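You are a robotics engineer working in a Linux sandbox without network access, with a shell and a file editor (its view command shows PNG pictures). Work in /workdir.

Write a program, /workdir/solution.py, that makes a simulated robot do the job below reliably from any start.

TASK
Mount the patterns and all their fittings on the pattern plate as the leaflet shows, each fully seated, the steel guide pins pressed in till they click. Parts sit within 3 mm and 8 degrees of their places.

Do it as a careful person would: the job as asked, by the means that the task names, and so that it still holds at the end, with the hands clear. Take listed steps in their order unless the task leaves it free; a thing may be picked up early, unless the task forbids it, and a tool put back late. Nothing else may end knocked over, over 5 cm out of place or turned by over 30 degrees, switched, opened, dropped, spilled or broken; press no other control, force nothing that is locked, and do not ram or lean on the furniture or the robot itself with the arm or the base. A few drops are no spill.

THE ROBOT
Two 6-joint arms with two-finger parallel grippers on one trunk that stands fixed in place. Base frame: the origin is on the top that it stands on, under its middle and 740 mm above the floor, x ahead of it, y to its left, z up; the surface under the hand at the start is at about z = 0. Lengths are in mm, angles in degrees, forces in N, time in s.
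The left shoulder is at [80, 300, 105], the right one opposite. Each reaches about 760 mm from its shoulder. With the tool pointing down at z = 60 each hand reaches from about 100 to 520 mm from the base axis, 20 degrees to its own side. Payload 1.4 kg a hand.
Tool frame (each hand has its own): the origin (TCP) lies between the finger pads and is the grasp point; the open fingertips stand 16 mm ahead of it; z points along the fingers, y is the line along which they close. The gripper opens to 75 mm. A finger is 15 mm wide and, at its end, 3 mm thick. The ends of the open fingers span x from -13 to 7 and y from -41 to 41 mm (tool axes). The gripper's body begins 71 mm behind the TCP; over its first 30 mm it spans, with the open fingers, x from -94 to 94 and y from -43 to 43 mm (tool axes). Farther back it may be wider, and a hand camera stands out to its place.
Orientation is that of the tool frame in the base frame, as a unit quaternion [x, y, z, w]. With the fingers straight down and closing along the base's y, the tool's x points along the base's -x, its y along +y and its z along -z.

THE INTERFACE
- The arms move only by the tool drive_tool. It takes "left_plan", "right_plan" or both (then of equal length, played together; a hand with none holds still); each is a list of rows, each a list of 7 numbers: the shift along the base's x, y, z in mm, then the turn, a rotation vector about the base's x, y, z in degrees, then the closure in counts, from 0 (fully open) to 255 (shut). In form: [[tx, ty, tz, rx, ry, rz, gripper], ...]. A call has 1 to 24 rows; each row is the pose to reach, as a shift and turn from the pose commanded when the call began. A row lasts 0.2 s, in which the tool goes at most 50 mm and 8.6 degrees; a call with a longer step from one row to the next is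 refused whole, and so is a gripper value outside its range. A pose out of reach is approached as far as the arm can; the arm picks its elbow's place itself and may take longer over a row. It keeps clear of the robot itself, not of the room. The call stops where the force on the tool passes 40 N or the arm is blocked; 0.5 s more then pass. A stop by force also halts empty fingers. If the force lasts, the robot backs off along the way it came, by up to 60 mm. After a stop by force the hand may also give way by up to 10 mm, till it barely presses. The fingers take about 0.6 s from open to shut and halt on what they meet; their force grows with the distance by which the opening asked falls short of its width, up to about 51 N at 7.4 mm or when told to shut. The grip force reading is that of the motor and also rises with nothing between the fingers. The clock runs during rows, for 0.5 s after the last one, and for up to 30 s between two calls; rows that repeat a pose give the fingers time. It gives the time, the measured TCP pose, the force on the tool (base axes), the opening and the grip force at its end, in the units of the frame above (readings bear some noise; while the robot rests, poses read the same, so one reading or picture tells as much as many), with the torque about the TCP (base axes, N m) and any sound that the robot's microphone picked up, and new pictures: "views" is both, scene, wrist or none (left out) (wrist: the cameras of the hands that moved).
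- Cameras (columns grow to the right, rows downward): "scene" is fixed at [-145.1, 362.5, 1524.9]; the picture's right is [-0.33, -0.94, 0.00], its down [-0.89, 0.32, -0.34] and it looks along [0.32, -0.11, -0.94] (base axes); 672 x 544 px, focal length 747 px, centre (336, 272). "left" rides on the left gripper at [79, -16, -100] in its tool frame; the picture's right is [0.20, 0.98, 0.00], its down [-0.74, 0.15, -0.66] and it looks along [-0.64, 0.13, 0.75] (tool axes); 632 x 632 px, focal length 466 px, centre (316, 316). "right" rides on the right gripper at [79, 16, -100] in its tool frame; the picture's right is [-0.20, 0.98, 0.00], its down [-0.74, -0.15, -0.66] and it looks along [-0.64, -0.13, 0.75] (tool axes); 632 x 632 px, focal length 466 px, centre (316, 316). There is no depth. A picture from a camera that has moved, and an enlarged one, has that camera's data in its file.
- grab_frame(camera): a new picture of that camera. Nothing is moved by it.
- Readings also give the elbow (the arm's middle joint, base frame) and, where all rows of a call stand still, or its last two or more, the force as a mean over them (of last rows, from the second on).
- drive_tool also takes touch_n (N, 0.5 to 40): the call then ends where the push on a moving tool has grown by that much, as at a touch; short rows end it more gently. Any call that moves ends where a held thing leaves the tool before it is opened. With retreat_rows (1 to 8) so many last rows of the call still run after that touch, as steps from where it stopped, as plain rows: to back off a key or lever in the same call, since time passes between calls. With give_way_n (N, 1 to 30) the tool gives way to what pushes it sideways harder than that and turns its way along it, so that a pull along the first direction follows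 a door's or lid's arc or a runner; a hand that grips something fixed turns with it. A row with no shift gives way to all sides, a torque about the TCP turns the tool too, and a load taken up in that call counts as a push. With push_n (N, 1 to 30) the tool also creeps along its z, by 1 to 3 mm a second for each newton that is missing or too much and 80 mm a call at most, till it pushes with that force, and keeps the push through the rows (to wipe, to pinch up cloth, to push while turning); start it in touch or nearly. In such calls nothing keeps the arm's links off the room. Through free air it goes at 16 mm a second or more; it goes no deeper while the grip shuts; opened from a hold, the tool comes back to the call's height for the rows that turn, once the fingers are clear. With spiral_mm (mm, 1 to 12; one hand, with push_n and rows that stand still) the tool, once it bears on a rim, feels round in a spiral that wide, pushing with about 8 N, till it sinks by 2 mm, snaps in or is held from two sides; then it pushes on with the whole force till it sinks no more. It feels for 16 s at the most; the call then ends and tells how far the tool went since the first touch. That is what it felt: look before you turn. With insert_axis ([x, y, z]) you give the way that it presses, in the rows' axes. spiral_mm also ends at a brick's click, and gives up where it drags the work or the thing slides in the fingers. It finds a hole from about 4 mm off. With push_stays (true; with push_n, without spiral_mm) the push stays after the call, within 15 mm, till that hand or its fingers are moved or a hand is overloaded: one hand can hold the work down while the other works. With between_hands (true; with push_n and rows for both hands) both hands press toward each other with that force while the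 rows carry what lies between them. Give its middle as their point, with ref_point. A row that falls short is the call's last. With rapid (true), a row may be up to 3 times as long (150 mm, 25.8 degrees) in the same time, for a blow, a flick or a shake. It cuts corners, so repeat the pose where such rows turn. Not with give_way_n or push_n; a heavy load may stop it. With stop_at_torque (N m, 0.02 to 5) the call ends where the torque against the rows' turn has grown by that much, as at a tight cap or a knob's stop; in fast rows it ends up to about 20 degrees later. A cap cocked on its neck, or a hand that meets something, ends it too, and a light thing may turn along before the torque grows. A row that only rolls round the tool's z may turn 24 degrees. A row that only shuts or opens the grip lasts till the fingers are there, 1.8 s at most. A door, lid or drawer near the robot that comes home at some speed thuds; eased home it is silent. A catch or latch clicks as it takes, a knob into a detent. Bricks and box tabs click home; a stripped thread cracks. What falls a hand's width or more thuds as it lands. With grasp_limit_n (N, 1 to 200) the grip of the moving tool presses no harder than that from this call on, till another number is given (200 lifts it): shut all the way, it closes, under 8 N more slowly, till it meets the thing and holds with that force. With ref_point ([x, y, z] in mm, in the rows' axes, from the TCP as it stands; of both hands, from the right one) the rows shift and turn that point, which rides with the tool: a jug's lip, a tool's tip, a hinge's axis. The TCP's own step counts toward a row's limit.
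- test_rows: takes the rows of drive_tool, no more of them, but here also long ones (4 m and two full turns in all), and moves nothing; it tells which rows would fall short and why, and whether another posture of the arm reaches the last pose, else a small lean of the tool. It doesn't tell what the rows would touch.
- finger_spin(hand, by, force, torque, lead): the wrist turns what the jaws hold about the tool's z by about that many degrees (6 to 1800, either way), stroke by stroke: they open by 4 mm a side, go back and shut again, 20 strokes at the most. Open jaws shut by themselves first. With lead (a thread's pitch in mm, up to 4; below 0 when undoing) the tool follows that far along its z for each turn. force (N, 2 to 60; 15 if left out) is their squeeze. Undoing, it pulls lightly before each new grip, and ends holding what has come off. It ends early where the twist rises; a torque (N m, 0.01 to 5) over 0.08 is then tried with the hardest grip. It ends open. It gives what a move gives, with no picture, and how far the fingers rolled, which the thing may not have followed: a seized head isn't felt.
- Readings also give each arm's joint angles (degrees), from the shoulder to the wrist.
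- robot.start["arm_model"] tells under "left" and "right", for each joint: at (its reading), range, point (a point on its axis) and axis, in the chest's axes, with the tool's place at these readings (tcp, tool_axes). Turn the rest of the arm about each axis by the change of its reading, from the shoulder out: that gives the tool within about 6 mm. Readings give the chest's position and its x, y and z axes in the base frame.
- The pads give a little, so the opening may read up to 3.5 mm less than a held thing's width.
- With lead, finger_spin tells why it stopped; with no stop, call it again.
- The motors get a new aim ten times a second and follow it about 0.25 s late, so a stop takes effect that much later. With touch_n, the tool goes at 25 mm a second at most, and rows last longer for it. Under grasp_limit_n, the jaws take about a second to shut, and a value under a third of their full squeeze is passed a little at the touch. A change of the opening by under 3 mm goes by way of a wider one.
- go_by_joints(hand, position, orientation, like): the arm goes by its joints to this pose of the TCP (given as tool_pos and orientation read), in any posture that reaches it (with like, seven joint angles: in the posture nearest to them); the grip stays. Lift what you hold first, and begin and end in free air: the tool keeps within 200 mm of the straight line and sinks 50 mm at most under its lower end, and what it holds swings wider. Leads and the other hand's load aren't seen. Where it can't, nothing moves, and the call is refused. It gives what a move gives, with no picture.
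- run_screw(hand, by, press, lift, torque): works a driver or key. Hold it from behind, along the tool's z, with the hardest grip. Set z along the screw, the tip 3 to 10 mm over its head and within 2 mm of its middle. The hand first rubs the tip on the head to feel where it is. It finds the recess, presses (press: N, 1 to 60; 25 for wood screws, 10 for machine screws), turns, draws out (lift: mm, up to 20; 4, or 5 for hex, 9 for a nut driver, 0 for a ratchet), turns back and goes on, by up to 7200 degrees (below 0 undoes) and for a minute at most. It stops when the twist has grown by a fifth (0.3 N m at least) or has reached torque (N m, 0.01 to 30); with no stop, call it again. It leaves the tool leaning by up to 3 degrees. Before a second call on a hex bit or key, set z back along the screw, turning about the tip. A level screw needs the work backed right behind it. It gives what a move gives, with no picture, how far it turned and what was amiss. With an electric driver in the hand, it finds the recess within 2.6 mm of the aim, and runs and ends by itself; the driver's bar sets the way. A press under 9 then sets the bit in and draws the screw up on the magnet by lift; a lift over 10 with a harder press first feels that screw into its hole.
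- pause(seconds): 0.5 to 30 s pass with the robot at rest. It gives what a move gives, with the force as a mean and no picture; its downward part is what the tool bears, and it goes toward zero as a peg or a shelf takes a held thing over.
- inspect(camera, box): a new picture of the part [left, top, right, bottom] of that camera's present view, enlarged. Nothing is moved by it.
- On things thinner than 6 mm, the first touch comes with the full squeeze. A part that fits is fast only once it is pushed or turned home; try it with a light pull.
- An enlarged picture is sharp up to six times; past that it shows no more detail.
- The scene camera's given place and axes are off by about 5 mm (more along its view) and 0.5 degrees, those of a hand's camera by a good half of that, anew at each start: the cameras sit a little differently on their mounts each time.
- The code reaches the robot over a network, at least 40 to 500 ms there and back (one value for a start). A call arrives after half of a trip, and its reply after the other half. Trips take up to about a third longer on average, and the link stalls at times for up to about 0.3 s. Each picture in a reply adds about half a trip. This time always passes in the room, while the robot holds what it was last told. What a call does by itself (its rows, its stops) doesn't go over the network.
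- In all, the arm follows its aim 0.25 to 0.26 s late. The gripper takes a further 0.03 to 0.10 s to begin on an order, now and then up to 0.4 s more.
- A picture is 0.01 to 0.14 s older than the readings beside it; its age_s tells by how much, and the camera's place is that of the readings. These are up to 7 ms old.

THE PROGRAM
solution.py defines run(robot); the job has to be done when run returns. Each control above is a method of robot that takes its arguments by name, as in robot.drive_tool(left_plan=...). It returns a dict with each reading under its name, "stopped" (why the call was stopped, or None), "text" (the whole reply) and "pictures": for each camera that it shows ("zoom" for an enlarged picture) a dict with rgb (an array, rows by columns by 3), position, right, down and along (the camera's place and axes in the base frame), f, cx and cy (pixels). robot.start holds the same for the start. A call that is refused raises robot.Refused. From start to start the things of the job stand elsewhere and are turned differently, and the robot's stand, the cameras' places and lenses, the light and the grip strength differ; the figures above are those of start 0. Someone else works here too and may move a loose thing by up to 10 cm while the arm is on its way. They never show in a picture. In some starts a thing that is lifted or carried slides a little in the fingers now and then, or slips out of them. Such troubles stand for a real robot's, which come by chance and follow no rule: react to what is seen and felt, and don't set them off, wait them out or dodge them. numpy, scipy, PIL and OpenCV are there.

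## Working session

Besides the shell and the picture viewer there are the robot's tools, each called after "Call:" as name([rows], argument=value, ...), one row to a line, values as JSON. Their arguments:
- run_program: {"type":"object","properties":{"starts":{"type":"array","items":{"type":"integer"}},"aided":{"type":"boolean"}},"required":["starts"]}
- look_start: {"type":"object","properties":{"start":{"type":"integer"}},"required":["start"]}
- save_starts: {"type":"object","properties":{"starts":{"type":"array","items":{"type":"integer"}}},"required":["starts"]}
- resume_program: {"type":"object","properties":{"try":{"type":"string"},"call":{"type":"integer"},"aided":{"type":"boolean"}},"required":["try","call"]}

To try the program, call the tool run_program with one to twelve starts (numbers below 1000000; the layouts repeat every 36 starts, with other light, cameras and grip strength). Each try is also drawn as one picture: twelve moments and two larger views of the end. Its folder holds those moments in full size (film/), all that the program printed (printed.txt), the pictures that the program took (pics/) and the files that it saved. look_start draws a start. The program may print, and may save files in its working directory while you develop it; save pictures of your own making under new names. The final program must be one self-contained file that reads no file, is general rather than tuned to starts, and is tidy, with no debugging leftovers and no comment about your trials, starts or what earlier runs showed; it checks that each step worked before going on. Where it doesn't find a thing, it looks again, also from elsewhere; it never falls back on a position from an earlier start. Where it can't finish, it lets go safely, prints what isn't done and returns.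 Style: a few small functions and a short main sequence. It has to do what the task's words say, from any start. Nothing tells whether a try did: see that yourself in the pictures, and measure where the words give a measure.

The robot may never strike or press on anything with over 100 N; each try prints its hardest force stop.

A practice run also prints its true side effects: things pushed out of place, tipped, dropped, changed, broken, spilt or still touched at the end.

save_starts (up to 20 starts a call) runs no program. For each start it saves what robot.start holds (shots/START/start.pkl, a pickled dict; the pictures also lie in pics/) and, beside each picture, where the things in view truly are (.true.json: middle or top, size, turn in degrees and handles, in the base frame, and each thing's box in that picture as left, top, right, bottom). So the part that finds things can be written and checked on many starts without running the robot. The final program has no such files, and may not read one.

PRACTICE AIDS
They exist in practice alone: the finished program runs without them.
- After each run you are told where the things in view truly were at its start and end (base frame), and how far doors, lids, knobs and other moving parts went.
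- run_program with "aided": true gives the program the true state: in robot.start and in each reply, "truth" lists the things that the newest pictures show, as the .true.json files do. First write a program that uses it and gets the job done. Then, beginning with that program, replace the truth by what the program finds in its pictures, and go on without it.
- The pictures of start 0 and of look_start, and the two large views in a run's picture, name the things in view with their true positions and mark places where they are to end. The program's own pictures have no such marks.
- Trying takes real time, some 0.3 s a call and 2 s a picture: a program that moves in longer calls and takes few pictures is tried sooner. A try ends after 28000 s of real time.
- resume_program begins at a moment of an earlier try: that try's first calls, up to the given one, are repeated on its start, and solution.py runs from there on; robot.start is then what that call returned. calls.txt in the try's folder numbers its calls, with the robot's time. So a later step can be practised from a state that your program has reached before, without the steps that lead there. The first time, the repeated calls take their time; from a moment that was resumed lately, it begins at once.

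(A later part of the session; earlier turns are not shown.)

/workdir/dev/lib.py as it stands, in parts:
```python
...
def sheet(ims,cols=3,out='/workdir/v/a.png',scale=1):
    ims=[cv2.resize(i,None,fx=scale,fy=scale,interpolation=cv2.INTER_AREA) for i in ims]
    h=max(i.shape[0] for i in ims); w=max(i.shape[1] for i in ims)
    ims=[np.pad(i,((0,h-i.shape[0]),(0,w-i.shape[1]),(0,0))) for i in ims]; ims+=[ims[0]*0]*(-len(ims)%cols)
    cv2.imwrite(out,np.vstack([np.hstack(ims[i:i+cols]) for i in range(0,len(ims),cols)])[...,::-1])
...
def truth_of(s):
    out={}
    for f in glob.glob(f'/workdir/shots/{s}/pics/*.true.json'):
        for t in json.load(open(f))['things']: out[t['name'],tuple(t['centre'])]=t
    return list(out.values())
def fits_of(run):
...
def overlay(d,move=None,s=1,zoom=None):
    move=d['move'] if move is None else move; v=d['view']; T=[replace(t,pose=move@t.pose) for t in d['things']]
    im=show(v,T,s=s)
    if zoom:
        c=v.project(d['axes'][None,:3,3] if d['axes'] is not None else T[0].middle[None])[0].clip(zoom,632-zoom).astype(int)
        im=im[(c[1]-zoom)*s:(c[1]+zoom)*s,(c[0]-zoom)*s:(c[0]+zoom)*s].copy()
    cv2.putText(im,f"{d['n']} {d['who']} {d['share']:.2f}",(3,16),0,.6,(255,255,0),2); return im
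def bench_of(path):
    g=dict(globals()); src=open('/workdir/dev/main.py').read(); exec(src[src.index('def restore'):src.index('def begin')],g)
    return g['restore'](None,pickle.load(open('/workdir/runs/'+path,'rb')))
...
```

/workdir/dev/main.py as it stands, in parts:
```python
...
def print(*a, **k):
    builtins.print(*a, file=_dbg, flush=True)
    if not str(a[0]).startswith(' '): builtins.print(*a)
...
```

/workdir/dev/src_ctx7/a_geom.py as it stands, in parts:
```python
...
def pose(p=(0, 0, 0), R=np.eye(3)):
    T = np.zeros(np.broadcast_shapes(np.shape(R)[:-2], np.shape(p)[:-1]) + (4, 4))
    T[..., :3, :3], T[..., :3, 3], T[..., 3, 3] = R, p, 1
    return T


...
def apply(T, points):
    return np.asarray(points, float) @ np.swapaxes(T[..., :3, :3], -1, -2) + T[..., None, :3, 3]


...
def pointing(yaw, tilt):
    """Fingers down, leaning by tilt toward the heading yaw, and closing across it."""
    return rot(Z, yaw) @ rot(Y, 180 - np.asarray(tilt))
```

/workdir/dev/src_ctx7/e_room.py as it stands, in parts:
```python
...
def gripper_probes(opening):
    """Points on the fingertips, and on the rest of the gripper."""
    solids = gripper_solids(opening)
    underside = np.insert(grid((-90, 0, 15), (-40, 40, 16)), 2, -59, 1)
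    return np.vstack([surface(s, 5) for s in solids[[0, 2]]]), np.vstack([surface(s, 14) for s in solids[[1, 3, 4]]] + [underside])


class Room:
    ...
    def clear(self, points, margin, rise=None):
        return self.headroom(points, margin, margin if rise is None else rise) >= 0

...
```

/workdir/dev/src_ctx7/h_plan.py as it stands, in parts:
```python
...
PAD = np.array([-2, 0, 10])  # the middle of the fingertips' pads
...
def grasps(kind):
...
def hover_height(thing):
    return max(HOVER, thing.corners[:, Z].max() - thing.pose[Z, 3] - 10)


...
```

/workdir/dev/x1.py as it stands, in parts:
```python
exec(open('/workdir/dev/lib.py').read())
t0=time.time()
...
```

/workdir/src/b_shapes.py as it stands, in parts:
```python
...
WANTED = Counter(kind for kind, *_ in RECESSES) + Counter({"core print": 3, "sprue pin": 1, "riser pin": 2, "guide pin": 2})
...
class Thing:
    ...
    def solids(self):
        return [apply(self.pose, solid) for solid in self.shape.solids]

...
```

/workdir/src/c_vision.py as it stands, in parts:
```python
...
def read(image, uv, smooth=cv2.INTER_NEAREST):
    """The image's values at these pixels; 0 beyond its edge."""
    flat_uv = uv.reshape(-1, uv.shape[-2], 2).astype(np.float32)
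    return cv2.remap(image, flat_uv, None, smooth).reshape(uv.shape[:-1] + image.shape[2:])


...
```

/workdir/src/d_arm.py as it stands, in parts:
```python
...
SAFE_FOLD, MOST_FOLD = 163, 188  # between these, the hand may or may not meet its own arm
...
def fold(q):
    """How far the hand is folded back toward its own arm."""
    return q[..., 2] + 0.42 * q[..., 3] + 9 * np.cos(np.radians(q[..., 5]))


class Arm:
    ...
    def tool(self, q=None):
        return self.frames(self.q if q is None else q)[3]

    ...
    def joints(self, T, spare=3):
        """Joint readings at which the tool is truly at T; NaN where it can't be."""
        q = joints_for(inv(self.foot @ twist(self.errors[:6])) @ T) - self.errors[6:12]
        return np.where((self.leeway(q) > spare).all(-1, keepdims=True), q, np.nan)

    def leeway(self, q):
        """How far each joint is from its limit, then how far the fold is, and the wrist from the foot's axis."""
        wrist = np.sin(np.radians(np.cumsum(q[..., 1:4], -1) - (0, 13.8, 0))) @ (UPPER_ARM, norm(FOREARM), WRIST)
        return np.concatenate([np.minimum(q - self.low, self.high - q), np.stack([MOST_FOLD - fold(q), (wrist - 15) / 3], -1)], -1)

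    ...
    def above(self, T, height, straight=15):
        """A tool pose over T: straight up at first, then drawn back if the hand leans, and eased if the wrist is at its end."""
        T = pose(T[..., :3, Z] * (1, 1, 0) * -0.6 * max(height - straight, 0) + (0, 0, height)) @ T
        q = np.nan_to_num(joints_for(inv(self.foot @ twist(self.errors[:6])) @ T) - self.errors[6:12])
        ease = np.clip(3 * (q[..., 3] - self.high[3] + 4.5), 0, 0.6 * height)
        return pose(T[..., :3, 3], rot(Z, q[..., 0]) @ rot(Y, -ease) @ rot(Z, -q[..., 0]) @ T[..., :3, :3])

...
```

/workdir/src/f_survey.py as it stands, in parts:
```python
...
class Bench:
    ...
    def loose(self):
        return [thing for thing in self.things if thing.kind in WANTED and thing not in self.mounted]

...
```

View /workdir/runs/039_start23/film.png

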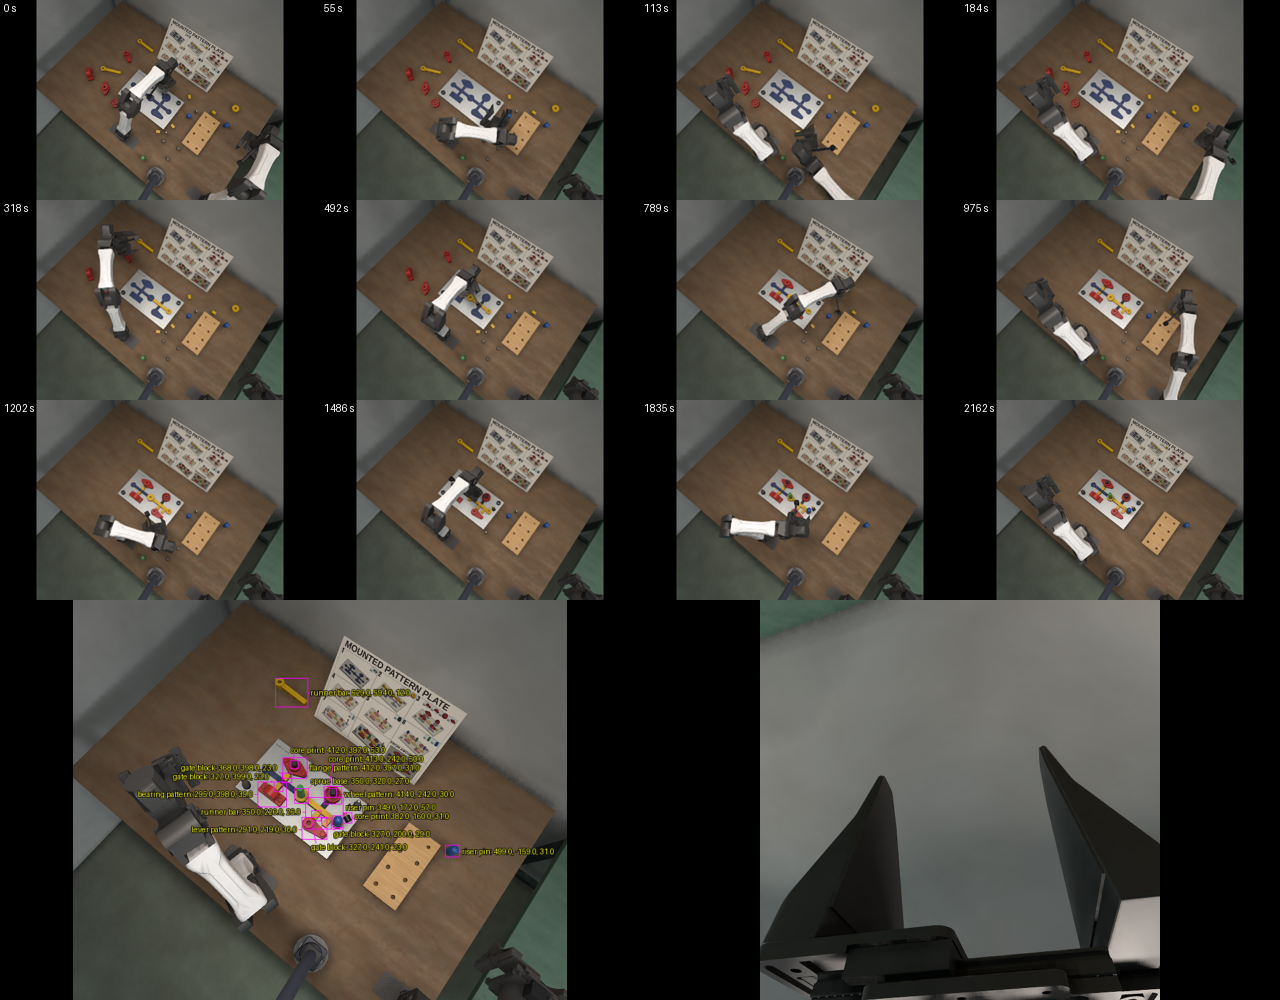

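```bash
cd /workdir; cat > dev/why.py <<'EOF'
exec(open('/workdir/dev/lib.py').read())
def why(b,t,T=None,arms=None):
    T=t.pose if T is None else T
    G=grasps(t.kind)
    for arm in arms or b.arms:
        room=b.room(arm,t); tools=T@G.tools
        ok=(abs(tools[:,Z,Y])<.55)&(tools[:,Z,Z]<-.5); out=[('all',len(ok)),('dir',ok.sum())]
        q0=arm.joints(tools,-90); out.append(('ik',(ok&~np.isnan(q0[:,0])).sum()))
        lee=np.nan_to_num(arm.leeway(q0),nan=-99); k=np.argsort(-np.where(ok,lee.min(1),-99))[:3]
        for h in (0,15,hover_height(replace(t,pose=T))):
            q=arm.joints(arm.above(tools,h),3); ok&=~np.isnan(q[:,0]); out.append((f'h{h}',ok.sum()))
        q=arm.joints(tools,3); pre=ok.copy()
        for name,pick in (('tips',0),('rest',1)):
            for o in set(G.openings):
                m=ok&(G.openings==o)
                if m.any(): ok[m]=room.clear(apply(arm.tool(q[m]),gripper_probes(o)[pick]),2+2*pick,1 if pick==0 else None)
            out.append((name,ok.sum()))
        if ok.any(): ok[ok]=room.clear(np.concatenate(arm.solids(q[ok])[-4:],-2),4)
        out.append(('arm',ok.sum())); out.append(('fold',(ok&(fold(q)<SAFE_FOLD)).sum()))
        print(arm.name,' '.join(f'{a}={n}' for a,n in out))
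        if lee.min(1)[k[0]]>-20:
            for i in k: print('   best leeway',q0[i].round(),lee[i].round(),'pad',apply(G.holds[i],[PAD])[0].round(),'lean',np.degrees(np.arccos(-tools[i,Z,Z])).round(),G.askew[i])
        for i in np.flatnonzero(pre)[:0]: print(q[i].round())
EOF
python3 - <<'EOF'
exec(open('/workdir/dev/why.py').read())
b=bench_of('039_start23/snap_139.pkl')
t=[t for t in b.loose() if t.kind=='runner bar'][0]
why(b,t)
b.arms[0].errors*=0; why(b,t)
EOF
```

```text
left all=1007 dir=878 ik=36 h0=15 h15=12 h45=12 tips=12 rest=8 arm=0 fold=0
   best leeway [ 19.  58.  53.  27. -27. -30.] [129.  58.  29.  60.  60.  87. 116. 169.] pad [-34.   0.  15.] lean 50.0 True
   best leeway [ 19.  58.  53.  27. -27. -30.] [129.  58.  29.  60.  60.  87. 116. 169.] pad [-34.   0.  18.] lean 50.0 True
   best leeway [ 22.  61.  47.  28. -25. -28.] [126.  55.  23.  59.  62.  89. 121. 173.] pad [-8.  0. 15.] lean 50.0 True
right all=1007 dir=878 ik=0 h0=0 h15=0 h45=0 tips=0 rest=0 arm=0 fold=0
left all=1007 dir=878 ik=38 h0=16 h15=12 h45=12 tips=12 rest=8 arm=0 fold=0
   best leeway [ 19.  57.  56.  24. -27. -25.] [129.  59.  32.  63.  60.  92. 114. 169.] pad [-34.   0.  15.] lean 50.0 True
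   best leeway [ 19.  56.  55.  25. -27. -25.] [129.  60.  31.  62.  60.  92. 114. 169.] pad [-34.   0.  18.] lean 50.0 True
   best leeway [ 21.  60.  50.  26. -25. -23.] [127.  56.  26.  61.  62.  94. 119. 172.] pad [-8.  0. 15.] lean 50.0 True
right all=1007 dir=878 ik=0 h0=0 h15=0 h45=0 tips=0 rest=0 arm=0 fold=0
```

```bash
cd /workdir; python3 - <<'EOF'
exec(open('/workdir/dev/why.py').read())
b=bench_of('039_start23/snap_139.pkl')
t=[t for t in b.loose() if t.kind=='runner bar'][0]
G=grasps(t.kind); m=G.widths==34
lean=np.degrees(np.arcsin(-G.holds[:,Z,X])).round()
print(Counter(lean[m]))
a=b.arms[0]
for tilt in (-60,-55,-50,-45,-40,-30,30,40,45,50,55,60,70,80):
    r=np.arange(500,800,2.); T=pose(np.c_[60+r,300+0*r,0*r+16],pointing(0,tilt))@pose(-PAD)
    q=a.joints(T,3); ok=~np.isnan(q[:,0]); ok2=ok&~np.isnan(a.joints(a.above(T,45),3)[:,0])
    print(tilt,r[ok].max(initial=0),r[ok2].max(initial=0),q[ok][-1:].round(), 'lowest of body', apply(T[0],np.vstack(gripper_probes(48)))[:,2].min().round(),np.concatenate(a.solids(q[ok][-1])[-4:])[:,2].min().round() if ok.any() else '')
print(b.leaflet.pose, t.pose)
EOF
```

```text
Counter({np.float64(10.0): 30, np.float64(20.0): 30, np.float64(30.0): 30, np.float64(40.0): 30, np.float64(45.0): 30, np.float64(50.0): 30, np.float64(55.0): 30, np.float64(0.0): 28, np.float64(60.0): 28, np.float64(-20.0): 26, np.float64(-10.0): 26, np.float64(75.0): 26, np.float64(-30.0): 24, np.float64(-90.0): 21, np.float64(90.0): 21, np.float64(-60.0): 17, np.float64(-50.0): 15, np.float64(-45.0): 15, np.float64(-40.0): 15})
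-60 0.0 0.0 [] lowest of body -34.0 
-55 0.0 0.0 [] lowest of body -25.0 
-50 0.0 0.0 [] lowest of body -15.0 
-45 0.0 0.0 [] lowest of body -5.0 
-40 0.0 0.0 [] lowest of body 6.0 
-30 0.0 0.0 [] lowest of body 7.0 
30 596.0 588.0 [[ 1. 67. 27. 58.  1. -5.]] lowest of body 7.0 53.0
40 640.0 638.0 [[ 1. 68. 30. 44.  1. -5.]] lowest of body 7.0 26.0
45 662.0 662.0 [[ 1. 70. 29. 38.  1. -5.]] lowest of body 7.0 13.0
50 682.0 682.0 [[ 1. 71. 30. 31.  1. -5.]] lowest of body 7.0 -0.0
55 702.0 702.0 [[ 1. 73. 28. 25.  1. -5.]] lowest of body 7.0 -13.0
60 720.0 720.0 [[ 1. 76. 27. 19.  1. -5.]] lowest of body 7.0 -26.0
70 748.0 748.0 [[ 1. 79. 29.  4.  1. -5.]] lowest of body 7.0 -51.0
80 768.0 768.0 [[  1.  84.  28. -10.   1.  -5.]] lowest of body 8.0 -74.0
[[  1.     0.02   0.   621.88]
 [ -0.02   1.     0.   272.44]
 [  0.     0.     1.     0.  ]
 [  0.     0.     0.     1.  ]] [[  0.05  -1.     0.   634.92]
 [  1.     0.05   0.   598.17]
 [  0.     0.     1.    -0.  ]
 [  0.     0.     0.     1.  ]]
```

```bash
cd /workdir; python3 - <<'EOF'
exec(open('/workdir/dev/lib.py').read())
rows=[]
for s in range(24):
    for t in truth_of(s):
        if t['name'] in WANTED:
            c=np.array(t['centre'][:2]); d=[norm(c-(60,y)) for y in (300,-300)]; k=int(np.argmin(d)); v=c-(60,(300,-300)[k])
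            rows.append((round(min(d)),s,t['name'],c.round().tolist(),'az',round(np.degrees(np.arctan2(v[1],v[0]))),'yaw',round(t['yaw']),'other',round(max(d))))
rows.sort()
for r in rows[:22]: print(*r)
print()
for r in rows[-14:]: print(*r)
print('behind'); 
for r in rows:
    if r[3][0]<50: print(*r)
print(len(rows))
EOF
sed -n '/FAILURE 1293/,$p' runs/039_start20/dbg.txt | grep -v "settle\|   held\|   plate\|spots" | cut -c1-170 | sed -n 14,75p
```

```text
82 8 riser pin [141.0, -312.0] az -8 yaw -78 other 617
88 13 gate block [134.0, -252.0] az 33 yaw 53 other 557
89 20 riser pin [-19.0, -259.0] az 153 yaw -153 other 565
93 22 core print [118.0, -227.0] az 52 yaw -68 other 530
95 10 core print [148.0, 264.0] az -22 yaw -148 other 571
102 12 riser pin [159.0, -324.0] az -14 yaw 93 other 632
110 11 gate block [139.0, -223.0] az 44 yaw -41 other 529
113 7 gate block [155.0, 239.0] az -33 yaw -137 other 547
115 12 core print [116.0, -200.0] az 61 yaw 129 other 503
129 20 bearing pattern [-34.0, 212.0] az -137 yaw 15 other 521
138 16 core print [102.0, 169.0] az -72 yaw 67 other 471
140 10 gate block [197.0, 270.0] az -12 yaw -96 other 586
140 12 gate block [181.0, -230.0] az 30 yaw 25 other 544
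143 16 riser pin [94.0, -161.0] az 76 yaw 19 other 462
144 1 gate block [196.0, -346.0] az -19 yaw -30 other 660
144 4 gate block [148.0, -186.0] az 52 yaw 162 other 494
146 12 runner bar [182.0, 380.0] az 33 yaw 125 other 691
148 14 flange pattern [144.0, 178.0] az -55 yaw 66 other 485
153 2 core print [190.0, -381.0] az -32 yaw 95 other 693
154 22 gate block [188.0, -385.0] az -34 yaw -20 other 697
156 1 wheel pattern [139.0, 166.0] az -59 yaw 132 other 473
158 4 flange pattern [169.0, 414.0] az 46 yaw 46 other 722

616 12 lever pattern [674.0, 257.0] az -4 yaw -165 other 829
616 15 gate block [646.0, -110.0] az 18 yaw 153 other 715
619 7 sprue pin [625.0, 47.0] az -24 yaw 32 other 663
627 7 lever pattern [609.0, 603.0] az 29 yaw 71 other 1057
630 18 sprue base [637.0, -48.0] az 24 yaw 125 other 674
632 4 runner bar [537.0, 715.0] az 41 yaw -131 other 1121
637 6 lever pattern [696.0, 259.0] az -4 yaw -65 other 847
640 23 runner bar [629.0, 594.0] az 27 yaw 87 other 1060
653 3 sprue base [642.0, -4.0] az 27 yaw -129 other 657
658 22 sprue base [676.0, -531.0] az -21 yaw -130 other 1034
663 10 runner bar [603.0, 680.0] az 35 yaw 32 other 1120
672 19 wheel pattern [613.0, 681.0] az 35 yaw -9 other 1126
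676 13 runner bar [619.0, 681.0] az 34 yaw -165 other 1129
682 19 riser pin [673.0, 1.0] az -26 yaw -96 other 683
behind
89 20 riser pin [-19.0, -259.0] az 153 yaw -153 other 565
129 20 bearing pattern [-34.0, 212.0] az -137 yaw 15 other 521
201 20 runner bar [29.0, 499.0] az 99 yaw 28 other 800
207 20 core print [38.0, 94.0] az -96 yaw -103 other 395
384
    take [ 0.2  0.1 -0.5 -0.  -0.1 -0.5] 1.0 [ 1.   1.3 -0.   0.   0.   3.1]
    grip 26.9 28.0 [ 0.2  0.8  0.6  0.1 -0.2  0. ] [-1.2, -0.3, 0.1]
    holder [ 0.7 -0.3  0.1  0.1 -0.  -0.3] 0.81 35
    holder [ 0.5 -0.2  0.1  0.1  0.  -0.1] 0.4 14
   peck 1360 11 (0, 0) [-0.   0.4 13.4] [-0.1  0.4  6.7] [ 0.2  0.2  0.   0.2 -0.2 -0.1] [-0.7, 0.9, 1.6]
   check 1366 riser pin [ 0.8 -0.1 -0.6  0.1 -0.   0. ] 0.1 68 1
  riser pin [ -12. -258.   31.] up 1.0 left c12.9 w28.0 tilt -45 pad [-3.  2. 29.] final True [255. 270.] call 1450 q [-114.   60.   50.   60.  -43.  103.]
FAILURE 1451 riser pin no free way for the arm
  riser pin [ -12. -258.   31.] up 1.0 left c16.4 w28.0 tilt -50 pad [ 0.  0. 37.] final True [255. 270.] call 1535 q [-114.   59.   52.   57.  -48.  103.]
FAILURE 1535 riser pin no free way for the arm
  riser pin [ -12. -258.   31.] up 1.0 left c20.1 w28.0 tilt -45 pad [-3.  2. 37.] final True [255. 270.] call 1619 q [-114.   59.   49.   62.  -43.  103.]
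FAILURE 1619 riser pin no free way for the arm
A riser pin could not be mounted: no free way for the arm.
  guide pin [ 14. -74.  32.] up 1.0 right c6.5 w16.0 tilt -10 pad [-3. -3. 34.] final True [340. -40.] call 1625 q [ 117.  -15.  138.   56.    7. -111.]
FAILURE 1625 guide pin no free way for the arm
  guide pin [ 14. -74.  32.] up 1.0 right c6.9 w16.0 tilt -20 pad [-3. -2. 44.] final True [340. -40.] call 1632 q [126.  -8. 134.  58.  18. -88.]
    gone guide pin [ 14.4 -74.2  32. ] 0.39
    new guide pin [ 14.7 -73.2  32. ] 0.68 1.0
FAILURE 1635 guide pin it is not where it was
  guide pin [ 15. -73.  32.] up 1.0 left c7.7 w16.0 tilt -20 pad [ 4. -1. 35.] final True [340. -40.] call 1646 q [-83.  34.  83.  71.  19. -66.]
    take [-0.1 -0.   0.7 -0.   0.  -0.3] 0.91 [-0.7 -0.5  0.   0.   0.  -0.1]
FAILURE 1655 guide pin the hand can't reach there
  guide pin [ 14. -74.  32.] up 1.0 right c8.3 w16.0 tilt -20 pad [-3. -3. 35.] final True [340. -40.] call 1669 q [ 126.  -14.  141.   52.   18. -102.]
    gone guide pin [ 14.  -73.7  32. ] 0.38
    new guide pin [ 14.9 -72.8  32. ] 0.74 1.0
FAILURE 1675 guide pin it is not where it was
  guide pin [ 15. -73.  32.] up 1.0 left c8.8 w16.0 tilt -20 pad [ 3. -2. 35.] final True [340. -40.] call 1692 q [-84.  40.  72.  80.  17. -52.]
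FAILURE 1695 guide pin no free way for the arm
  guide pin [ 15. -73.  32.] up 1.0 right c11.4 w16.0 tilt -10 pad [-3. -3. 43.] final True [340. -40.] call 1712 q [ 117.  -15.  136.   58.    7. -110.]
FAILURE 1716 guide pin no free way for the arm
A guide pin could not be mounted: no free way for the arm; it is not where it was; the hand can't reach there.
  guide pin [ 15. -74.  32.] up 1.0 left c9.7 w16.0 tilt -20 pad [ 4. -1. 44.] final True [172. 284.] call 1774 q [-82.  32.  83.  72.  20. -68.]
    gone guide pin [ 14.5 -73.8  32. ] 0.37
    new guide pin [ 13.8 -74.1  32. ] 0.77 1.0
FAILURE 1779 guide pin it is not where it was
  guide pin [ 14. -74.  32.] up 1.0 left c13.5 w16.0 tilt -20 pad [ 4. -1. 44.] final True [172. 284.] call 1857 q [-83.  34.  81.  74.  19. -65.]
FAILURE 1858 guide pin the hand can't reach there
  guide pin [ 14. -74.  32.] up 1.0 right c21.9 w16.0 tilt -10 pad [-3. -3. 34.] final False [ 396. -146.] call 2091 q [ 118.  -14.  137.   56.    7. -108.]
FAILURE 2092 guide pin the hand can't reach there
  guide pin [ 14. -74.  32.] up 1.0 right c23.8 w16.0 tilt -20 pad [-3. -3. 35.] final False [ 377. -138.] call 2330 q [ 126.  -14.  141.   53.   18. -100.]
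FAILURE 2331 guide pin the hand can't reach there
A guide pin could not be mounted: it is not where it was; the hand can't reach there.
   check 2343 runner bar [ 0.9  0.3 -0.1 -0.2 -0.1 -0.5] 0.3 76 3
   check 2343 runner bar [ 0.1 -1.2 -0.9 -0.7 -0.1  0.2] 0.7 71 0
   check 2343 sprue base [ 0.2 -0.5 -1.2  0.  -0.1 -0. ] 0.1 13 0
   check 2343 flange pattern [ 0.3 -0.   0.1 -0.   0.1  0. ] 0.1 13 0
   check 2343 wheel pattern [ 0.4  0.2  0.6 -0.2 -0.3 -0.1] 0.8 20 1
   check 2343 bearing pattern [ 0.3  0.1 -0.3  0.3  0.2 -0.2] 0.5 44 0
   check 2343 lever pattern [-0.9 -0.8  1.6  0.5  0.1 -0.2] 1.8 45 0
   check 2343 lever pattern [-0.2  0.2 -0.1  0.3 -0.1 -0.6] 0.3 62 0
   check 2345 gate block [-0.2  0.3 -0.3  0.1 -0.  -0. ] 0.0 44 0
   check 2345 gate block [-0.1 -0.5 -0.2  0.  -0.  -0. ] 0.0 32 4
   check 2345 gate block [-0.5 -0.   0.3 -0.  -0.1  0. ] 0.3 16 0
   check 2345 gate block [-0.2 -0.1  0.3  0.  -0.   0.1] 0.3 34 2
   check 2345 core print [-0.3  1.2 -0.8 -0.  -0.3 -0.2] 0.6 55 0
   check 2345 core print [ 0.3 -0.4 -0.4  0.1 -0.1 -0. ] 0.0 46 1
   check 2345 sprue pin [ 0.  -0.6 -0.8  0.   0.4  0. ] 0.2 62 0
   check 2351 riser pin [ 0.4  0.5 -0.5  0.1 -0.1 -0.1] 0.1 60 1
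DONE {'core print': 1, 'riser pin': 1, 'guide pin': 2} cpu 280
```

```bash
cd /workdir; ctx(){ grep -v "settle\|spots\|examine" runs/039_start$1/dbg.txt | grep -B$3 "FAILURE $2 " | cut -c1-170; echo ---; }; ctx 15 386 14; ctx 15 587 6; ctx 14 468 4; ctx 21 563 9; ctx 10 529 8; ctx 9 760 8;  ctx 14 613 14; ctx 20 510 12
```

```text
    plate [ 1.7 -0.6  1.2 -0.2  0.2 -0.1] 0.93 262 [0.1 0.1 0.1 0.1 0.1 0.1]
   check 361 wheel pattern [ 0.5  0.9 -0.8  1.4 -0.7 -0.1] 1.5 69 3
    plate [ 0.3 -1.1  0.1  0.3  0.   0.2] 0.84 239 [0.1 0.1 0.1 0.1 0.1 0. ]
   check 363 wheel pattern [-0.4  0.8 -0.8  0.9 -0.6 -0. ] 1.0 51 3
  bearing pattern [568. 604.  25.] up 1.0 left c12.2 w48.0 tilt 40 pad [ 0.  0. 31.] final False [184. 612.] call 366 q [37. 53. 54. 38. 21. 20.]
    gone bearing pattern [568.1 604.1  25. ] 0.17
    new bearing pattern [569.5 600.2  25. ] 0.73 1.0
FAILURE 370 bearing pattern it is not where it was
  bearing pattern [570. 600.  25.] up 1.0 left c13.4 w48.0 tilt 45 pad [ 0.  0. 31.] final False [348. 553.] call 374 q [37. 48. 65. 27. 24. 20.]
    gone bearing pattern [569.5 600.2  25. ] 0.17
    new bearing pattern [571.6 602.3  25. ] 0.61 1.0
FAILURE 378 bearing pattern it is not where it was
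  bearing pattern [572. 602.  25.] up 1.0 left c15.3 w48.0 tilt 50 pad [ 0.  0. 31.] final False [316. 592.] call 382 q [38. 45. 73. 17. 27. 18.]
    gone bearing pattern [571.6 602.3  25. ] 0.27
FAILURE 386 bearing pattern it is not where it was
---
    plate [ 0.5 -0.3  0.2 -0.1 -0.2 -0.5] 0.85 93 [0.1 0.1 0.1 0.1 0.1 0. ]
   peck 575 20 (1.2, 0) [-0.7  0.9 25.5] [ 1.8 -0.5  3.2] [ 1.5 -1.  -1.1 -0.1 -0.3  0. ] [-0.5, -0.8, 0.7]
    plate [-0.5 -0.5  0.2  0.  -0.3 -0.1] 0.9 189 [0.1 0.1 0.1 0.1 0.  0. ]
    plate [ 1.3  0.4  2.5 -0.2  0.6 -0.4] 0.93 381 [0.  0.1 0.2 0.1 0.1 0. ]
   check 583 gate block [-1.   0.2  0.1 -0.1 -0.1 -0. ] 0.3 43 0
  gate block [ 640. -119.    9.] up 1.0 right c10.1 w18.0 tilt 45 pad [-0. -2. 15.] final True [367. 138.] call 585 q [ 10.  62.  42.  42. -36. -39.]
FAILURE 587 gate block it is out of reach
---
    plate [ 1.8  0.1 -0.  -0.3  0.1  0. ] 0.94 293 [0.1 0.1 0.2 0.  0.1 0. ]
   check 462 bearing pattern [ 0.3 -0.3 -0.5 -0.3 -0.   0.3] 0.2 115 12
  lever pattern [517. 398.  16.] up 1.0 left c0.2 w34.0 tilt 10 pad [-22.   0.  27.] final True [292.  29.] call 464 q [ 13.  41.  68.  60.  -1. -20.]
    gone lever pattern [516.3 401.2  15.5] 0.0
FAILURE 468 lever pattern it is not where it was
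---
    plate [ 0.9  1.   0.5 -0.2  0.1  0.1] 0.91 256 [0.1 0.1 0.2 0.1 0.1 0. ]
   check 529 bearing pattern [ 0.5 -0.4 -0.2 -0.5 -0.3 -0.2] 0.7 73 2
  lever pattern [619. 148.  16.] up 1.0 left c2.2 w34.0 tilt 30 pad [-22.   0.  28.] final True [ 287. -177.] call 537 q [-16.  48.  59.  39.   3.   4.]
    take [-0.1 -0.   3.2  0.1 -0.3 -0. ] 0.99 [ 3.3  2.1  0.   0.   0.  -0. ]
    grip 0.1 34.0 [-2.3  0.7 -4.8  0.2  0.6  0. ] [1.6, -0.8, 0.5]
FAILURE 552 lever pattern the fingers missed it
  lever pattern [622. 150.  16.] up 1.0 left c3.4 w34.0 tilt 30 pad [-22.   0.  28.] final True [ 287. -177.] call 561 q [-18.  52.  50.  47. -13. -25.]
    gone lever pattern [622.3 149.9  15.5] 0.07
    new lever pattern [672.6 127.7  15.5] 0.8 1.0
FAILURE 563 lever pattern it is not where it was
---
  gate block [316. 472.   9.] up 1.0 left c3.6 w18.0 tilt 10 pad [ 0.  0. 15.] final True [330. 300.] call 510 q [ 34.  12. 114.  45.   0.  -4.]
    take [ 0.2  0.1 -0.9  0.2  0.1 -0.6] 0.86 [ 5.1 -0.2  0.   0.   0.   1.1]
    grip 16.7 18.0 [-0.3  0.2 -0.   0.1  0.2 -0.1] [-0.9, -0.3, 0.5]
    held [-2.4  1.2  2.  -0.4 -0.7 -0.5] 40 1
    held [-1.3  0.6  0.5 -0.   0.8  0.1] 10 0
    plate [ 0.1 -0.9  0.9  0.1 -0.  -0. ] 0.93 330 [0.1 0.  0.1 0.1 0.1 0. ]
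    held [ 1.3 -0.2 -2.7 -0.1 -0.1  0.1] 10 0
    plate [-3.1  0.4  0.7 -0.3  0.5 -0.1] 0.39 139 [0.1 0.1 0.1 0.1 0.1 0.1]
FAILURE 529 gate block the plate can't be made out
---
    holder [-0.1  0.   0.   0.   0.1  0.1] 0.79 77
    held [-0.4 -0.7 -1.6  0.5 -0.2 -0.1] 23 0
    plate [-0.5 -0.2  0.4  0.1 -0.5 -0.1] 0.81 289 [0.1 0.1 0.2 0.1 0.1 0. ]
    holder [-0.3  0.   0.1  0.   0.1  0.2] 1.0 76
   peck 740 11 (0, 0) [ 0.2  0.  13.9] [0.5 1.1 6.8] [ 0.4  1.2 -0.6  0.4  0.2 -0. ] [0.8, -0.1, 1.9]
    plate [-0.2  0.   0.3 -0.1 -0.2 -0.2] 0.85 338 [0.1 0.1 0.2 0.  0.1 0. ]
   check 746 core print [ 0.4  0.3 -1.   0.9 -0.4 -0. ] 0.4 47 3
  sprue pin [108. -78.  41.] up 1.0 left c0.2 w24.0 tilt 10 pad [ 0.  0. 45.] final True [340. 122.] call 756 q [-83.  24.  88.  54.   1.   5.]
FAILURE 760 sprue pin the hand can't reach there
---
    grip 16.6 18.0 [ 0.2 -0.8  0.1 -0.2 -0.  -0.2] [-0.2, 0.1, 0.2]
    held [-0.8  0.2  0.4  0.1  1.4  0.2] 42 0
    held [-0.1  0.3 -0.2  0.3  1.   0.1] 10 0
    plate [ 1.   1.   0.5 -0.3 -0.3 -0.1] 0.9 300 [0.1 0.  0.1 0.1 0.1 0. ]
    held [-0.2  0.1  0.4 -0.3  0.2 -0.2] 5 4
    plate [-1.3  0.1  0.4 -0.1  0.4 -0.4] 0.59 205 [0.1 0.1 0.1 0.1 0.1 0.1]
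   peck 594 20 (0, 0) [ 9.  -0.7 23.4] [ 9.9 -1.4 16.7] [ 9.7 -1.6 16.2 -0.5 -3.6 -0.3] [2.3, 0.5, 14.9]
    held [ 0.   0.2 -0.  -0.   0.   0. ] 9 0
    plate [-3.  -0.5 -0.   0.   0.9 -0.4] 0.56 202 [0.1 0.1 0.1 0.1 0.1 0.1]
   peck 603 20 (1.2, 0) [ 8.4 -1.3 21.6] [ 8.7 -1.5 16.4] [ 7.4 -1.2 14.7 -0.4 -2.8 -0.4] [6.1, 0.8, 17.5]
    held [ 0.   0.   0.   0.  -0.  -0.1] 9 0
    plate [-4.7 -0.5 -0.3  0.   1.1 -0.5] 0.47 177 [0.1 0.1 0.1 0.1 0.1 0.1]
   peck 612 20 (-1.2, 0) [10.7 -1.5 20.6] [ 9.2 -1.1 14.6] [ 9.2 -1.2 13.1 -0.5 -3.  -0.3] [9.2, 1.5, 19.3]
   [stopped] 613 stopped in row 8 (left hand): the arm was blocked; the commanded pose is now the measured one
FAILURE 613 gate block the arm met something
---
    plate [-0.3 -1.   0.1 -0.  -0.8  0. ] 0.96 170 [0.1 0.2 0.2 0.2 0.2 0.1]
    held [-0.4 -0.7 -0.7  0.9 -0.5  0.4] 118 0
    plate [ 0.7 -0.9  0.5 -0.2 -0.7  0.2] 0.9 154 [0.1 0.2 0.2 0.2 0.1 0.1]
   peck 498 6 (0, 0) [0.1 0.3 9.2] [ 1.6 -2.   4.3] [ 0.8 -1.8  3.1 -1.  -0.3 -0.3] [0.2, 1.1, 1.3]
    plate [ 1.2  0.1  0.4 -0.2 -0.7  0.2] 0.8 118 [0.1 0.2 0.2 0.2 0.1 0.1]
   check 504 lever pattern [ 4.4  1.2  4.9 -0.3 -2.8 -0.6] 7.1 87 1
    plate [ 1.2  0.9  0.5 -0.2 -0.2 -0.1] 0.66 156 [0.1 0.2 0.2 0.1 0.1 0.1]
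   check 506 lever pattern [ 4.7  1.5  4.6  0.3 -3.3 -0.4] 7.1 86 1
    plate [-0.6 -0.6 -0.4 -0.1 -0.2 -0. ] 0.81 227 [0.1 0.2 0.2 0.1 0.1 0.1]
   check 508 lever pattern [ 3.9  0.6  5.6 -0.2 -3.1 -0.2] 8.1 71 1
    plate [-0.  -0.2 -0.2  0.2 -0.7 -0.3] 0.83 254 [0.  0.1 0.2 0.1 0.1 0. ]
   check 510 lever pattern [ 4.9 -1.1  0.3 -1.4 -1.6 -1.2] 3.7 45 14
FAILURE 510 lever pattern it does not sit in its seat
---
```

```bash
cd /workdir; grep -h "^  gate\|peck.* 20 \|peck.* 2[0-9] \|peck.* 1[2-9] " runs/039_start{9,10,14,15,16}/dbg.txt | grep -v "final False" | cut -c1-150 | head -70; python3 - <<'EOF'
exec(open('/workdir/dev/lib.py').read())
ims=[]
for run,lo,hi in (('039_start14',575,612),('039_start10',515,529),('039_start9',480,510)):
    D=[d for d in fits_of(run) if lo<=d['n']<=hi and d['who']=='sight_assembly']
    ims+=[overlay(d) for d in D[:3]]+[np.zeros((632,632,3),np.uint8)]*(3-len(D[:3]))
sheet(ims,3,scale=.75)
EOF
```

```text
   peck 219 20 (0, 0) [-0.4 -0.2 22.7] [1.  0.7 6.4] [ 0.9  0.1  5.4  0.3 -0.5 -0.1] [-1.7, -1.8, 2.5]
   peck 225 20 (1.2, 0) [-0.2  0.2 22.9] [-0.6 -0.   4.6] [-1.  -0.2  0.3 -0.1 -0.2  0.1] [-2.1, -3.1, 0.4]
  gate block [179.  75.   9.] up 1.0 left c4.1 w18.0 tilt 0 pad [ 0.  2. 16.] final True [317. 200.] call 395 q [-60.   8. 117.  51.  -0. -21.]
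   peck 415 20 (0, 0) [-0.6 -0.1 22.4] [-0.4 -0.3 13.1] [-0.6 -0.3 12.7 -0.3 -0.8 -0.2] [-1.2, 0.2, 10.1]
   peck 421 20 (1.2, 0) [ 0.2  0.4 23.1] [ 0.  -0.1  3.1] [ 0.3  0.2 -2.3  0.1  0.  -0.1] [0.9, 0.0, 1.2]
  gate block [484. 109.   9.] up 1.0 left c2.7 w18.0 tilt 10 pad [ 0.  0. 15.] final True [362. 201.] call 432 q [-24.  47.  60.  65.  -9. -54.]
   peck 452 20 (0, 0) [-0.4  0.3 22.4] [ 0.4 -0.7 15.8] [ 0.6 -0.9 15.6 -0.4 -1.  -0.1] [-0.1, 0.9, 10.6]
   peck 459 20 (1.2, 0) [-0.4 -0.6 22.4] [0.6 1.3 2.1] [ 0.4  0.8 -2.9  0.1  0.   0.1] [-0.3, 0.8, -0.3]
  gate block [529.  99.   9.] up 1.0 left c7.8 w18.0 tilt -10 pad [ 0.  4. 15.] final True [319.  44.] call 468 q [ -17.   56.   47.   73.    9. -103.
   peck 490 20 (0, 0) [ 0.2  0.2 23.4] [ 0.1 -1.2  3.2] [ 1.   0.8 -1.8  0.2 -0.2  0. ] [0.4, -1.4, 0.5]
  gate block [100. -15.   9.] up 1.0 left c8.2 w18.0 tilt 45 pad [ 0.  2. 15.] final True [364.  45.] call 499 q [-67.   6. 126.  33.  44.  72.]
   peck 521 25 (0, 0) [-0.3  0.3 27.3] [ 3.7 -4.1 10.8] [ 3.7 -2.5  4.5 -0.8 -1.2  0.4] [0.1, -0.2, 2.5]
   peck 527 25 (1.2, 0) [ 0.1  0.7 26.9] [ 3.5 -1.7  7.8] [ 2.8 -1.8  5.  -0.7 -1.2  0.2] [0.4, 0.7, 1.9]
   peck 534 25 (-1.2, 0) [-0.2 -0.7 27.9] [ 5.7 -1.4 10.1] [ 4.7 -1.5  3.9 -0.7 -1.1  0.4] [1.8, 0.7, 2.2]
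   peck 541 25 (0, 0) [ 0.2 -0.3 27. ] [ 4.9 -2.   8.6] [ 3.7 -1.4  4.  -0.5 -0.9  0.4] [0.5, 1.1, 1.8]
   peck 547 25 (2.5, 0) [ 0.   0.5 27.9] [ 5.6 -2.6 10. ] [ 4.9 -1.1  3.2 -0.4 -1.2  0.4] [0.1, 3.4, 0.6]
   peck 554 25 (-2.5, 0) [-1.   0.1 27.5] [ 5.3 -2.7 17.2] [ 6.  -3.9 16.6 -0.9 -2.8  0.1] [-1.8, 0.9, 6.3]
   peck 560 25 (0, 1.2) [-0.1 -0.2 27.9] [ 5.6 -3.6 18.4] [ 6.2 -1.   3.5 -0.6 -1.7  0.7] [0.5, 1.0, 0.2]
   peck 566 25 (0, -1.2) [-0.3  0.4 27. ] [ 5.9 -3.9 17.8] [ 7.1 -4.4 17.1 -1.4 -2.6  0.2] [-3.4, 1.1, 5.5]
   peck 572 25 (3.8, 0) [ 0.3  0.5 27.4] [ 1.3 -0.7  5.9] [ 0.3 -1.5  4.  -0.5 -0.6 -0.2] [-0.4, 1.5, 2.2]
   peck 578 25 (-3.8, 0) [ 0.1  0.2 26.8] [ 8.  -3.6 19.1] [ 6.5 -3.1 14.8 -1.  -2.4  0.3] [1.1, -0.3, 2.9]
  gate block [171.  16.   9.] up 1.0 left c2.5 w18.0 tilt 20 pad [ 0.  0. 14.] final True [364.  45.] call 591 q [-68.   2. 125.  30.   4.  10.]
   peck 611 25 (0, 0) [ 0.6 -0.2 27.4] [ 1.2 -0.9 15.7] [ 1.2 -1.3 15.3 -0.9 -1.2 -0.5] [-0.8, 0.2, 8.1]
   peck 618 25 (1.2, 0) [ 0.5  0.1 27.4] [ 0.7 -0.8 15.4] [ 0.9 -1.6 14.8 -0.9 -1.1 -0.3] [-0.3, 1.6, 7.8]
   peck 624 25 (-1.2, 0) [ 0.3  0.4 27.8] [ 0.6 -1.5 15.7] [ 0.8 -1.9 15.3 -1.1 -1.1 -0.3] [1.0, -1.2, 7.5]
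   peck 630 25 (0, 0) [ 0.1 -0.2 28. ] [ 1.3 -1.4 16. ] [ 1.1 -2.5 15.4 -1.  -1.1 -0.2] [0.6, 0.6, 9.1]
   peck 637 25 (2.5, 0) [ 0.8  0.  28.6] [ 0.4 -0.1  2.9] [ 0.   0.9 -0.8  0.2 -0.   0.2] [-0.5, 1.2, -0.1]
   peck 930 12 (0, 0) [-0.1  0.1 14.4] [0.6 0.8 9.2] [ 0.5  0.7  4.7  0.2 -0.4  0.2] [0.1, 0.5, 2.3]
   peck 1036 12 (0, 0) [ 0.4  0.4 14.9] [0.9 0.7 8.4] [ 0.7  0.1  3.7 -0.1 -0.6 -0.2] [0.9, 0.2, 4.7]
   peck 288 20 (0, 0) [-0.1 -0.9 18. ] [-0.1 -0.2  4.9] [-1.3 -0.6 -0.7 -0.2 -0.1 -0.1] [-3.8, -7.6, -0.6]
  gate block [316. 472.   9.] up 1.0 left c3.6 w18.0 tilt 10 pad [ 0.  0. 15.] final True [330. 300.] call 510 q [ 34.  12. 114.  45.   0.  -4.]
  gate block [416. 482.   9.] up 1.0 left c4.2 w18.0 tilt 0 pad [ 0.  0. 16.] final True [330. 300.] call 542 q [ 33.  35.  81.  65.   1. -65.]
   peck 564 20 (0, 0) [ 0.6 -0.4 22.9] [-1.3 -0.1  2.2] [ 1.3  0.6 -1.9 -0.1 -0.1 -0. ] [1.0, -0.1, 0.4]
  gate block [303.  -5.   9.] up 1.0 left c2.1 w18.0 tilt 10 pad [ 0.  0. 15.] final True [375. 300.] call 574 q [-50.  29.  91.  54.  -5. -40.]
   peck 596 20 (0, 0) [-0.2  0.4 21.8] [ 0.2 -0.8 16.9] [ 0.3 -0.4 16.6 -0.1 -1.3 -0. ] [-2.3, 0.7, 12.2]
   peck 602 20 (1.2, 0) [ 0.5 -0.3 22.6] [0.3 0.3 3.5] [ 0.2 -0.  -2.3  0.1  0.1 -0.1] [1.8, -0.5, 0.5]
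  gate block [241. -22.   9.] up 1.0 left c2.4 w18.0 tilt 10 pad [ 0.  2. 15.] final True [330. 144.] call 611 q [-59.  24.  98.  50.  -2. -23.]
   peck 631 20 (0, 0) [-0.4 -0.6 22.4] [1.3 0.2 2.6] [ 1.5  0.5 -0.5 -0.  -0.1  0.2] [-2.5, 0.7, 1.3]
  gate block [372. -69.   9.] up 1.0 left c4.0 w18.0 tilt 20 pad [ 0.  0. 14.] final True [375. 144.] call 643 q [-47.  44.  66.  58.  17.  50.]
   peck 663 25 (0, 0) [-0.6  0.3 27.4] [ 0.7 -0.1  3.6] [ 0.9 -0.   0.7 -0.1 -0.2  0.3] [0.9, 0.2, 1.1]
   peck 1132 12 (0, 0) [ 0.6  0.3 15.2] [-0.4 -0.1  9.2] [-1.2 -0.6  5.3 -0.6 -0.3 -0.1] [3.9, -1.8, 3.1]
   peck 1209 12 (0, 0) [-0.4 -0.2 14. ] [0.5 0.5 8.5] [ 1.3  0.4  3.3  0.2 -0.4  0.1] [0.6, 1.8, 4.1]
   peck 1287 18 (0, 0) [ 0.   0.  20.4] [1.1 0.5 2.5] [ 0.8  0.4 -0.7  0.1  0.  -0. ] [1.7, -0.6, 1.0]
   peck 330 20 (0, 0) [-0.1 -0.2 21.7] [-0.1 -1.1  3.2] [ 0.2 -1.6  0.8 -0.6 -0.3 -0.1] [-0.7, 1.0, 1.1]
  gate block [185.  64.   9.] up 1.0 left c3.6 w18.0 tilt 10 pad [ 0.  0. 15.] final True [323. 208.] call 569 q [-62.   2. 124.  47.  -6. -64.]
   peck 594 20 (0, 0) [ 9.  -0.7 23.4] [ 9.9 -1.4 16.7] [ 9.7 -1.6 16.2 -0.5 -3.6 -0.3] [2.3, 0.5, 14.9]
   peck 603 20 (1.2, 0) [ 8.4 -1.3 21.6] [ 8.7 -1.5 16.4] [ 7.4 -1.2 14.7 -0.4 -2.8 -0.4] [6.1, 0.8, 17.5]
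   peck 612 20 (-1.2, 0) [10.7 -1.5 20.6] [ 9.2 -1.1 14.6] [ 9.2 -1.2 13.1 -0.5 -3.  -0.3] [9.2, 1.5, 19.3]
  gate block [420. 388.   9.] up 1.0 left c4.1 w18.0 tilt 0 pad [ 0.  0. 16.] final True [323. 208.] call 626 q [ 19.  28.  93.  57.   3. -63.]
  gate block [416. 370.   9.] up 1.0 left c8.0 w18.0 tilt 10 pad [ 0.  0. 15.] final True [323. 208.] call 662 q [ 12.  22. 100.  51.  -6. -62.]
  gate block [349. 369.   9.] up 1.0 left c1.7 w18.0 tilt 10 pad [ 0.  0. 13.] final True [368. 210.] call 699 q [ 12.   9. 118.  43.   8.  31.]
   peck 720 20 (0, 0) [ 0.9  0.  23.4] [0.6 0.2 2.3] [ 0.4 -0.4 -1.8  0.   0.  -0.1] [-0.2, -0.5, 1.9]
  gate block [ 324. -165.    9.] up 1.0 right c3.3 w18.0 tilt 20 pad [-0. -2. 16.] final True [327.  52.] call 729 q [ 20.   8. 118.  53. -21. -78.]
   peck 752 20 (0, 0) [-0.5 -0.7 21.7] [0.7 0.2 2.5] [ 0.8 -0.2  2.1  0.2 -0.6 -0.2] [-0.6, -1.0, 2.0]
  gate block [ 308. -138.    9.] up 1.0 left c2.4 w18.0 tilt 20 pad [ 0.  0. 14.] final True [372.  54.] call 788 q [-62.  44.  66.  47.   1.  -3.]
   peck 811 25 (0, 0) [ 0.3  0.1 28.2] [ 1.8 -0.2  4.2] [ 1.1  0.5  1.  -0.1 -0.2  0. ] [0.1, 0.6, 0.1]
   peck 1202 12 (0, 0) [ 0.1  0.2 13.5] [ 0.9 -1.1  9.5] [ 0.9 -1.   5.9 -0.5 -0.5  0.1] [4.0, -4.0, 4.1]
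   peck 1245 12 (0, 0) [ 0.3  0.3 14.7] [ 0.7 -0.3  8.4] [ 2.4 -0.   1.8  0.4 -0.6  0.1] [0.2, 0.2, 2.7]
   peck 261 20 (0, 0) [-0.6  0.3 22.1] [-0.1 -0.3  4.1] [-0.5 -0.2 -1.3 -0.1  0.3  0.3] [0.6, -0.1, 2.3]
  gate block [448.  -9.   9.] up 1.0 left c3.2 w18.0 tilt 20 pad [ 0.  2. 14.] final True [324. 295.] call 440 q [-38.  44.  66.  52.  -8. -34.]
   peck 461 20 (0, 0) [ 0.4 -0.2 22.2] [-0.   0.2  3.3] [-1.8  0.4  0.9  0.1  0.5 -0.1] [1.0, -0.3, 1.5]
  gate block [417. -62.   9.] up 1.0 left c2.9 w18.0 tilt 20 pad [ 0.  0. 16.] final True [370. 294.] call 470 q [-43.  47.  62.  52.  -2. -16.]
  gate block [437. -23.   9.] up 1.0 left c4.2 w18.0 tilt 30 pad [-0. -2. 19.] final True [370. 294.] call 502 q [-40.  34.  85.  32.  -5. -17.]
   peck 522 20 (0, 0) [ 0.3 -0.1 22.5] [ 2.2 -0.   4.6] [ 2.1 -0.   4.1  0.  -0.9  0.1] [-1.7, 0.3, 4.2]
   peck 529 20 (1.2, 0) [ 0.2  0.3 24.2] [ 2.  -0.9  4.8] [ 1.6 -1.2  4.3 -0.1 -0.9  0.2] [-2.4, 0.3, 4.7]
   peck 536 20 (-1.2, 0) [-1.4 -1.  22.5] [2.7 0.2 2.3] [ 2.5  0.1 -0.9 -0.  -0.6  0. ] [0.1, 0.9, -0.2]
  gate block [552. -67.   9.] up 1.0 right c8.9 w18.0 tilt 40 pad [ 0.  0. 15.] final True [322. 139.] call 545 q [ 17.  54.  52.  54. -39. -61.]
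   peck 568 20 (0, 0) [-1.3  0.1 22.7] [ 2.1  2.  15.6] [ 2.5  2.4 14.7  0.9 -1.6  0.2] [-0.1, 0.2, 5.8]
   peck 575 20 (1.2, 0) [-0.7  0.9 25.5] [ 1.8 -0.5  3.2] [ 1.5 -1.  -1.1 -0.1 -0.3  0. ] [-0.5, -0.8, 0.7]
  gate block [ 640. -119.    9.] up 1.0 right c10.1 w18.0 tilt 45 pad [-0. -2. 15.] final True [367. 138.] call 585 q [ 10.  62.  42.  42. -36. -39.]
```

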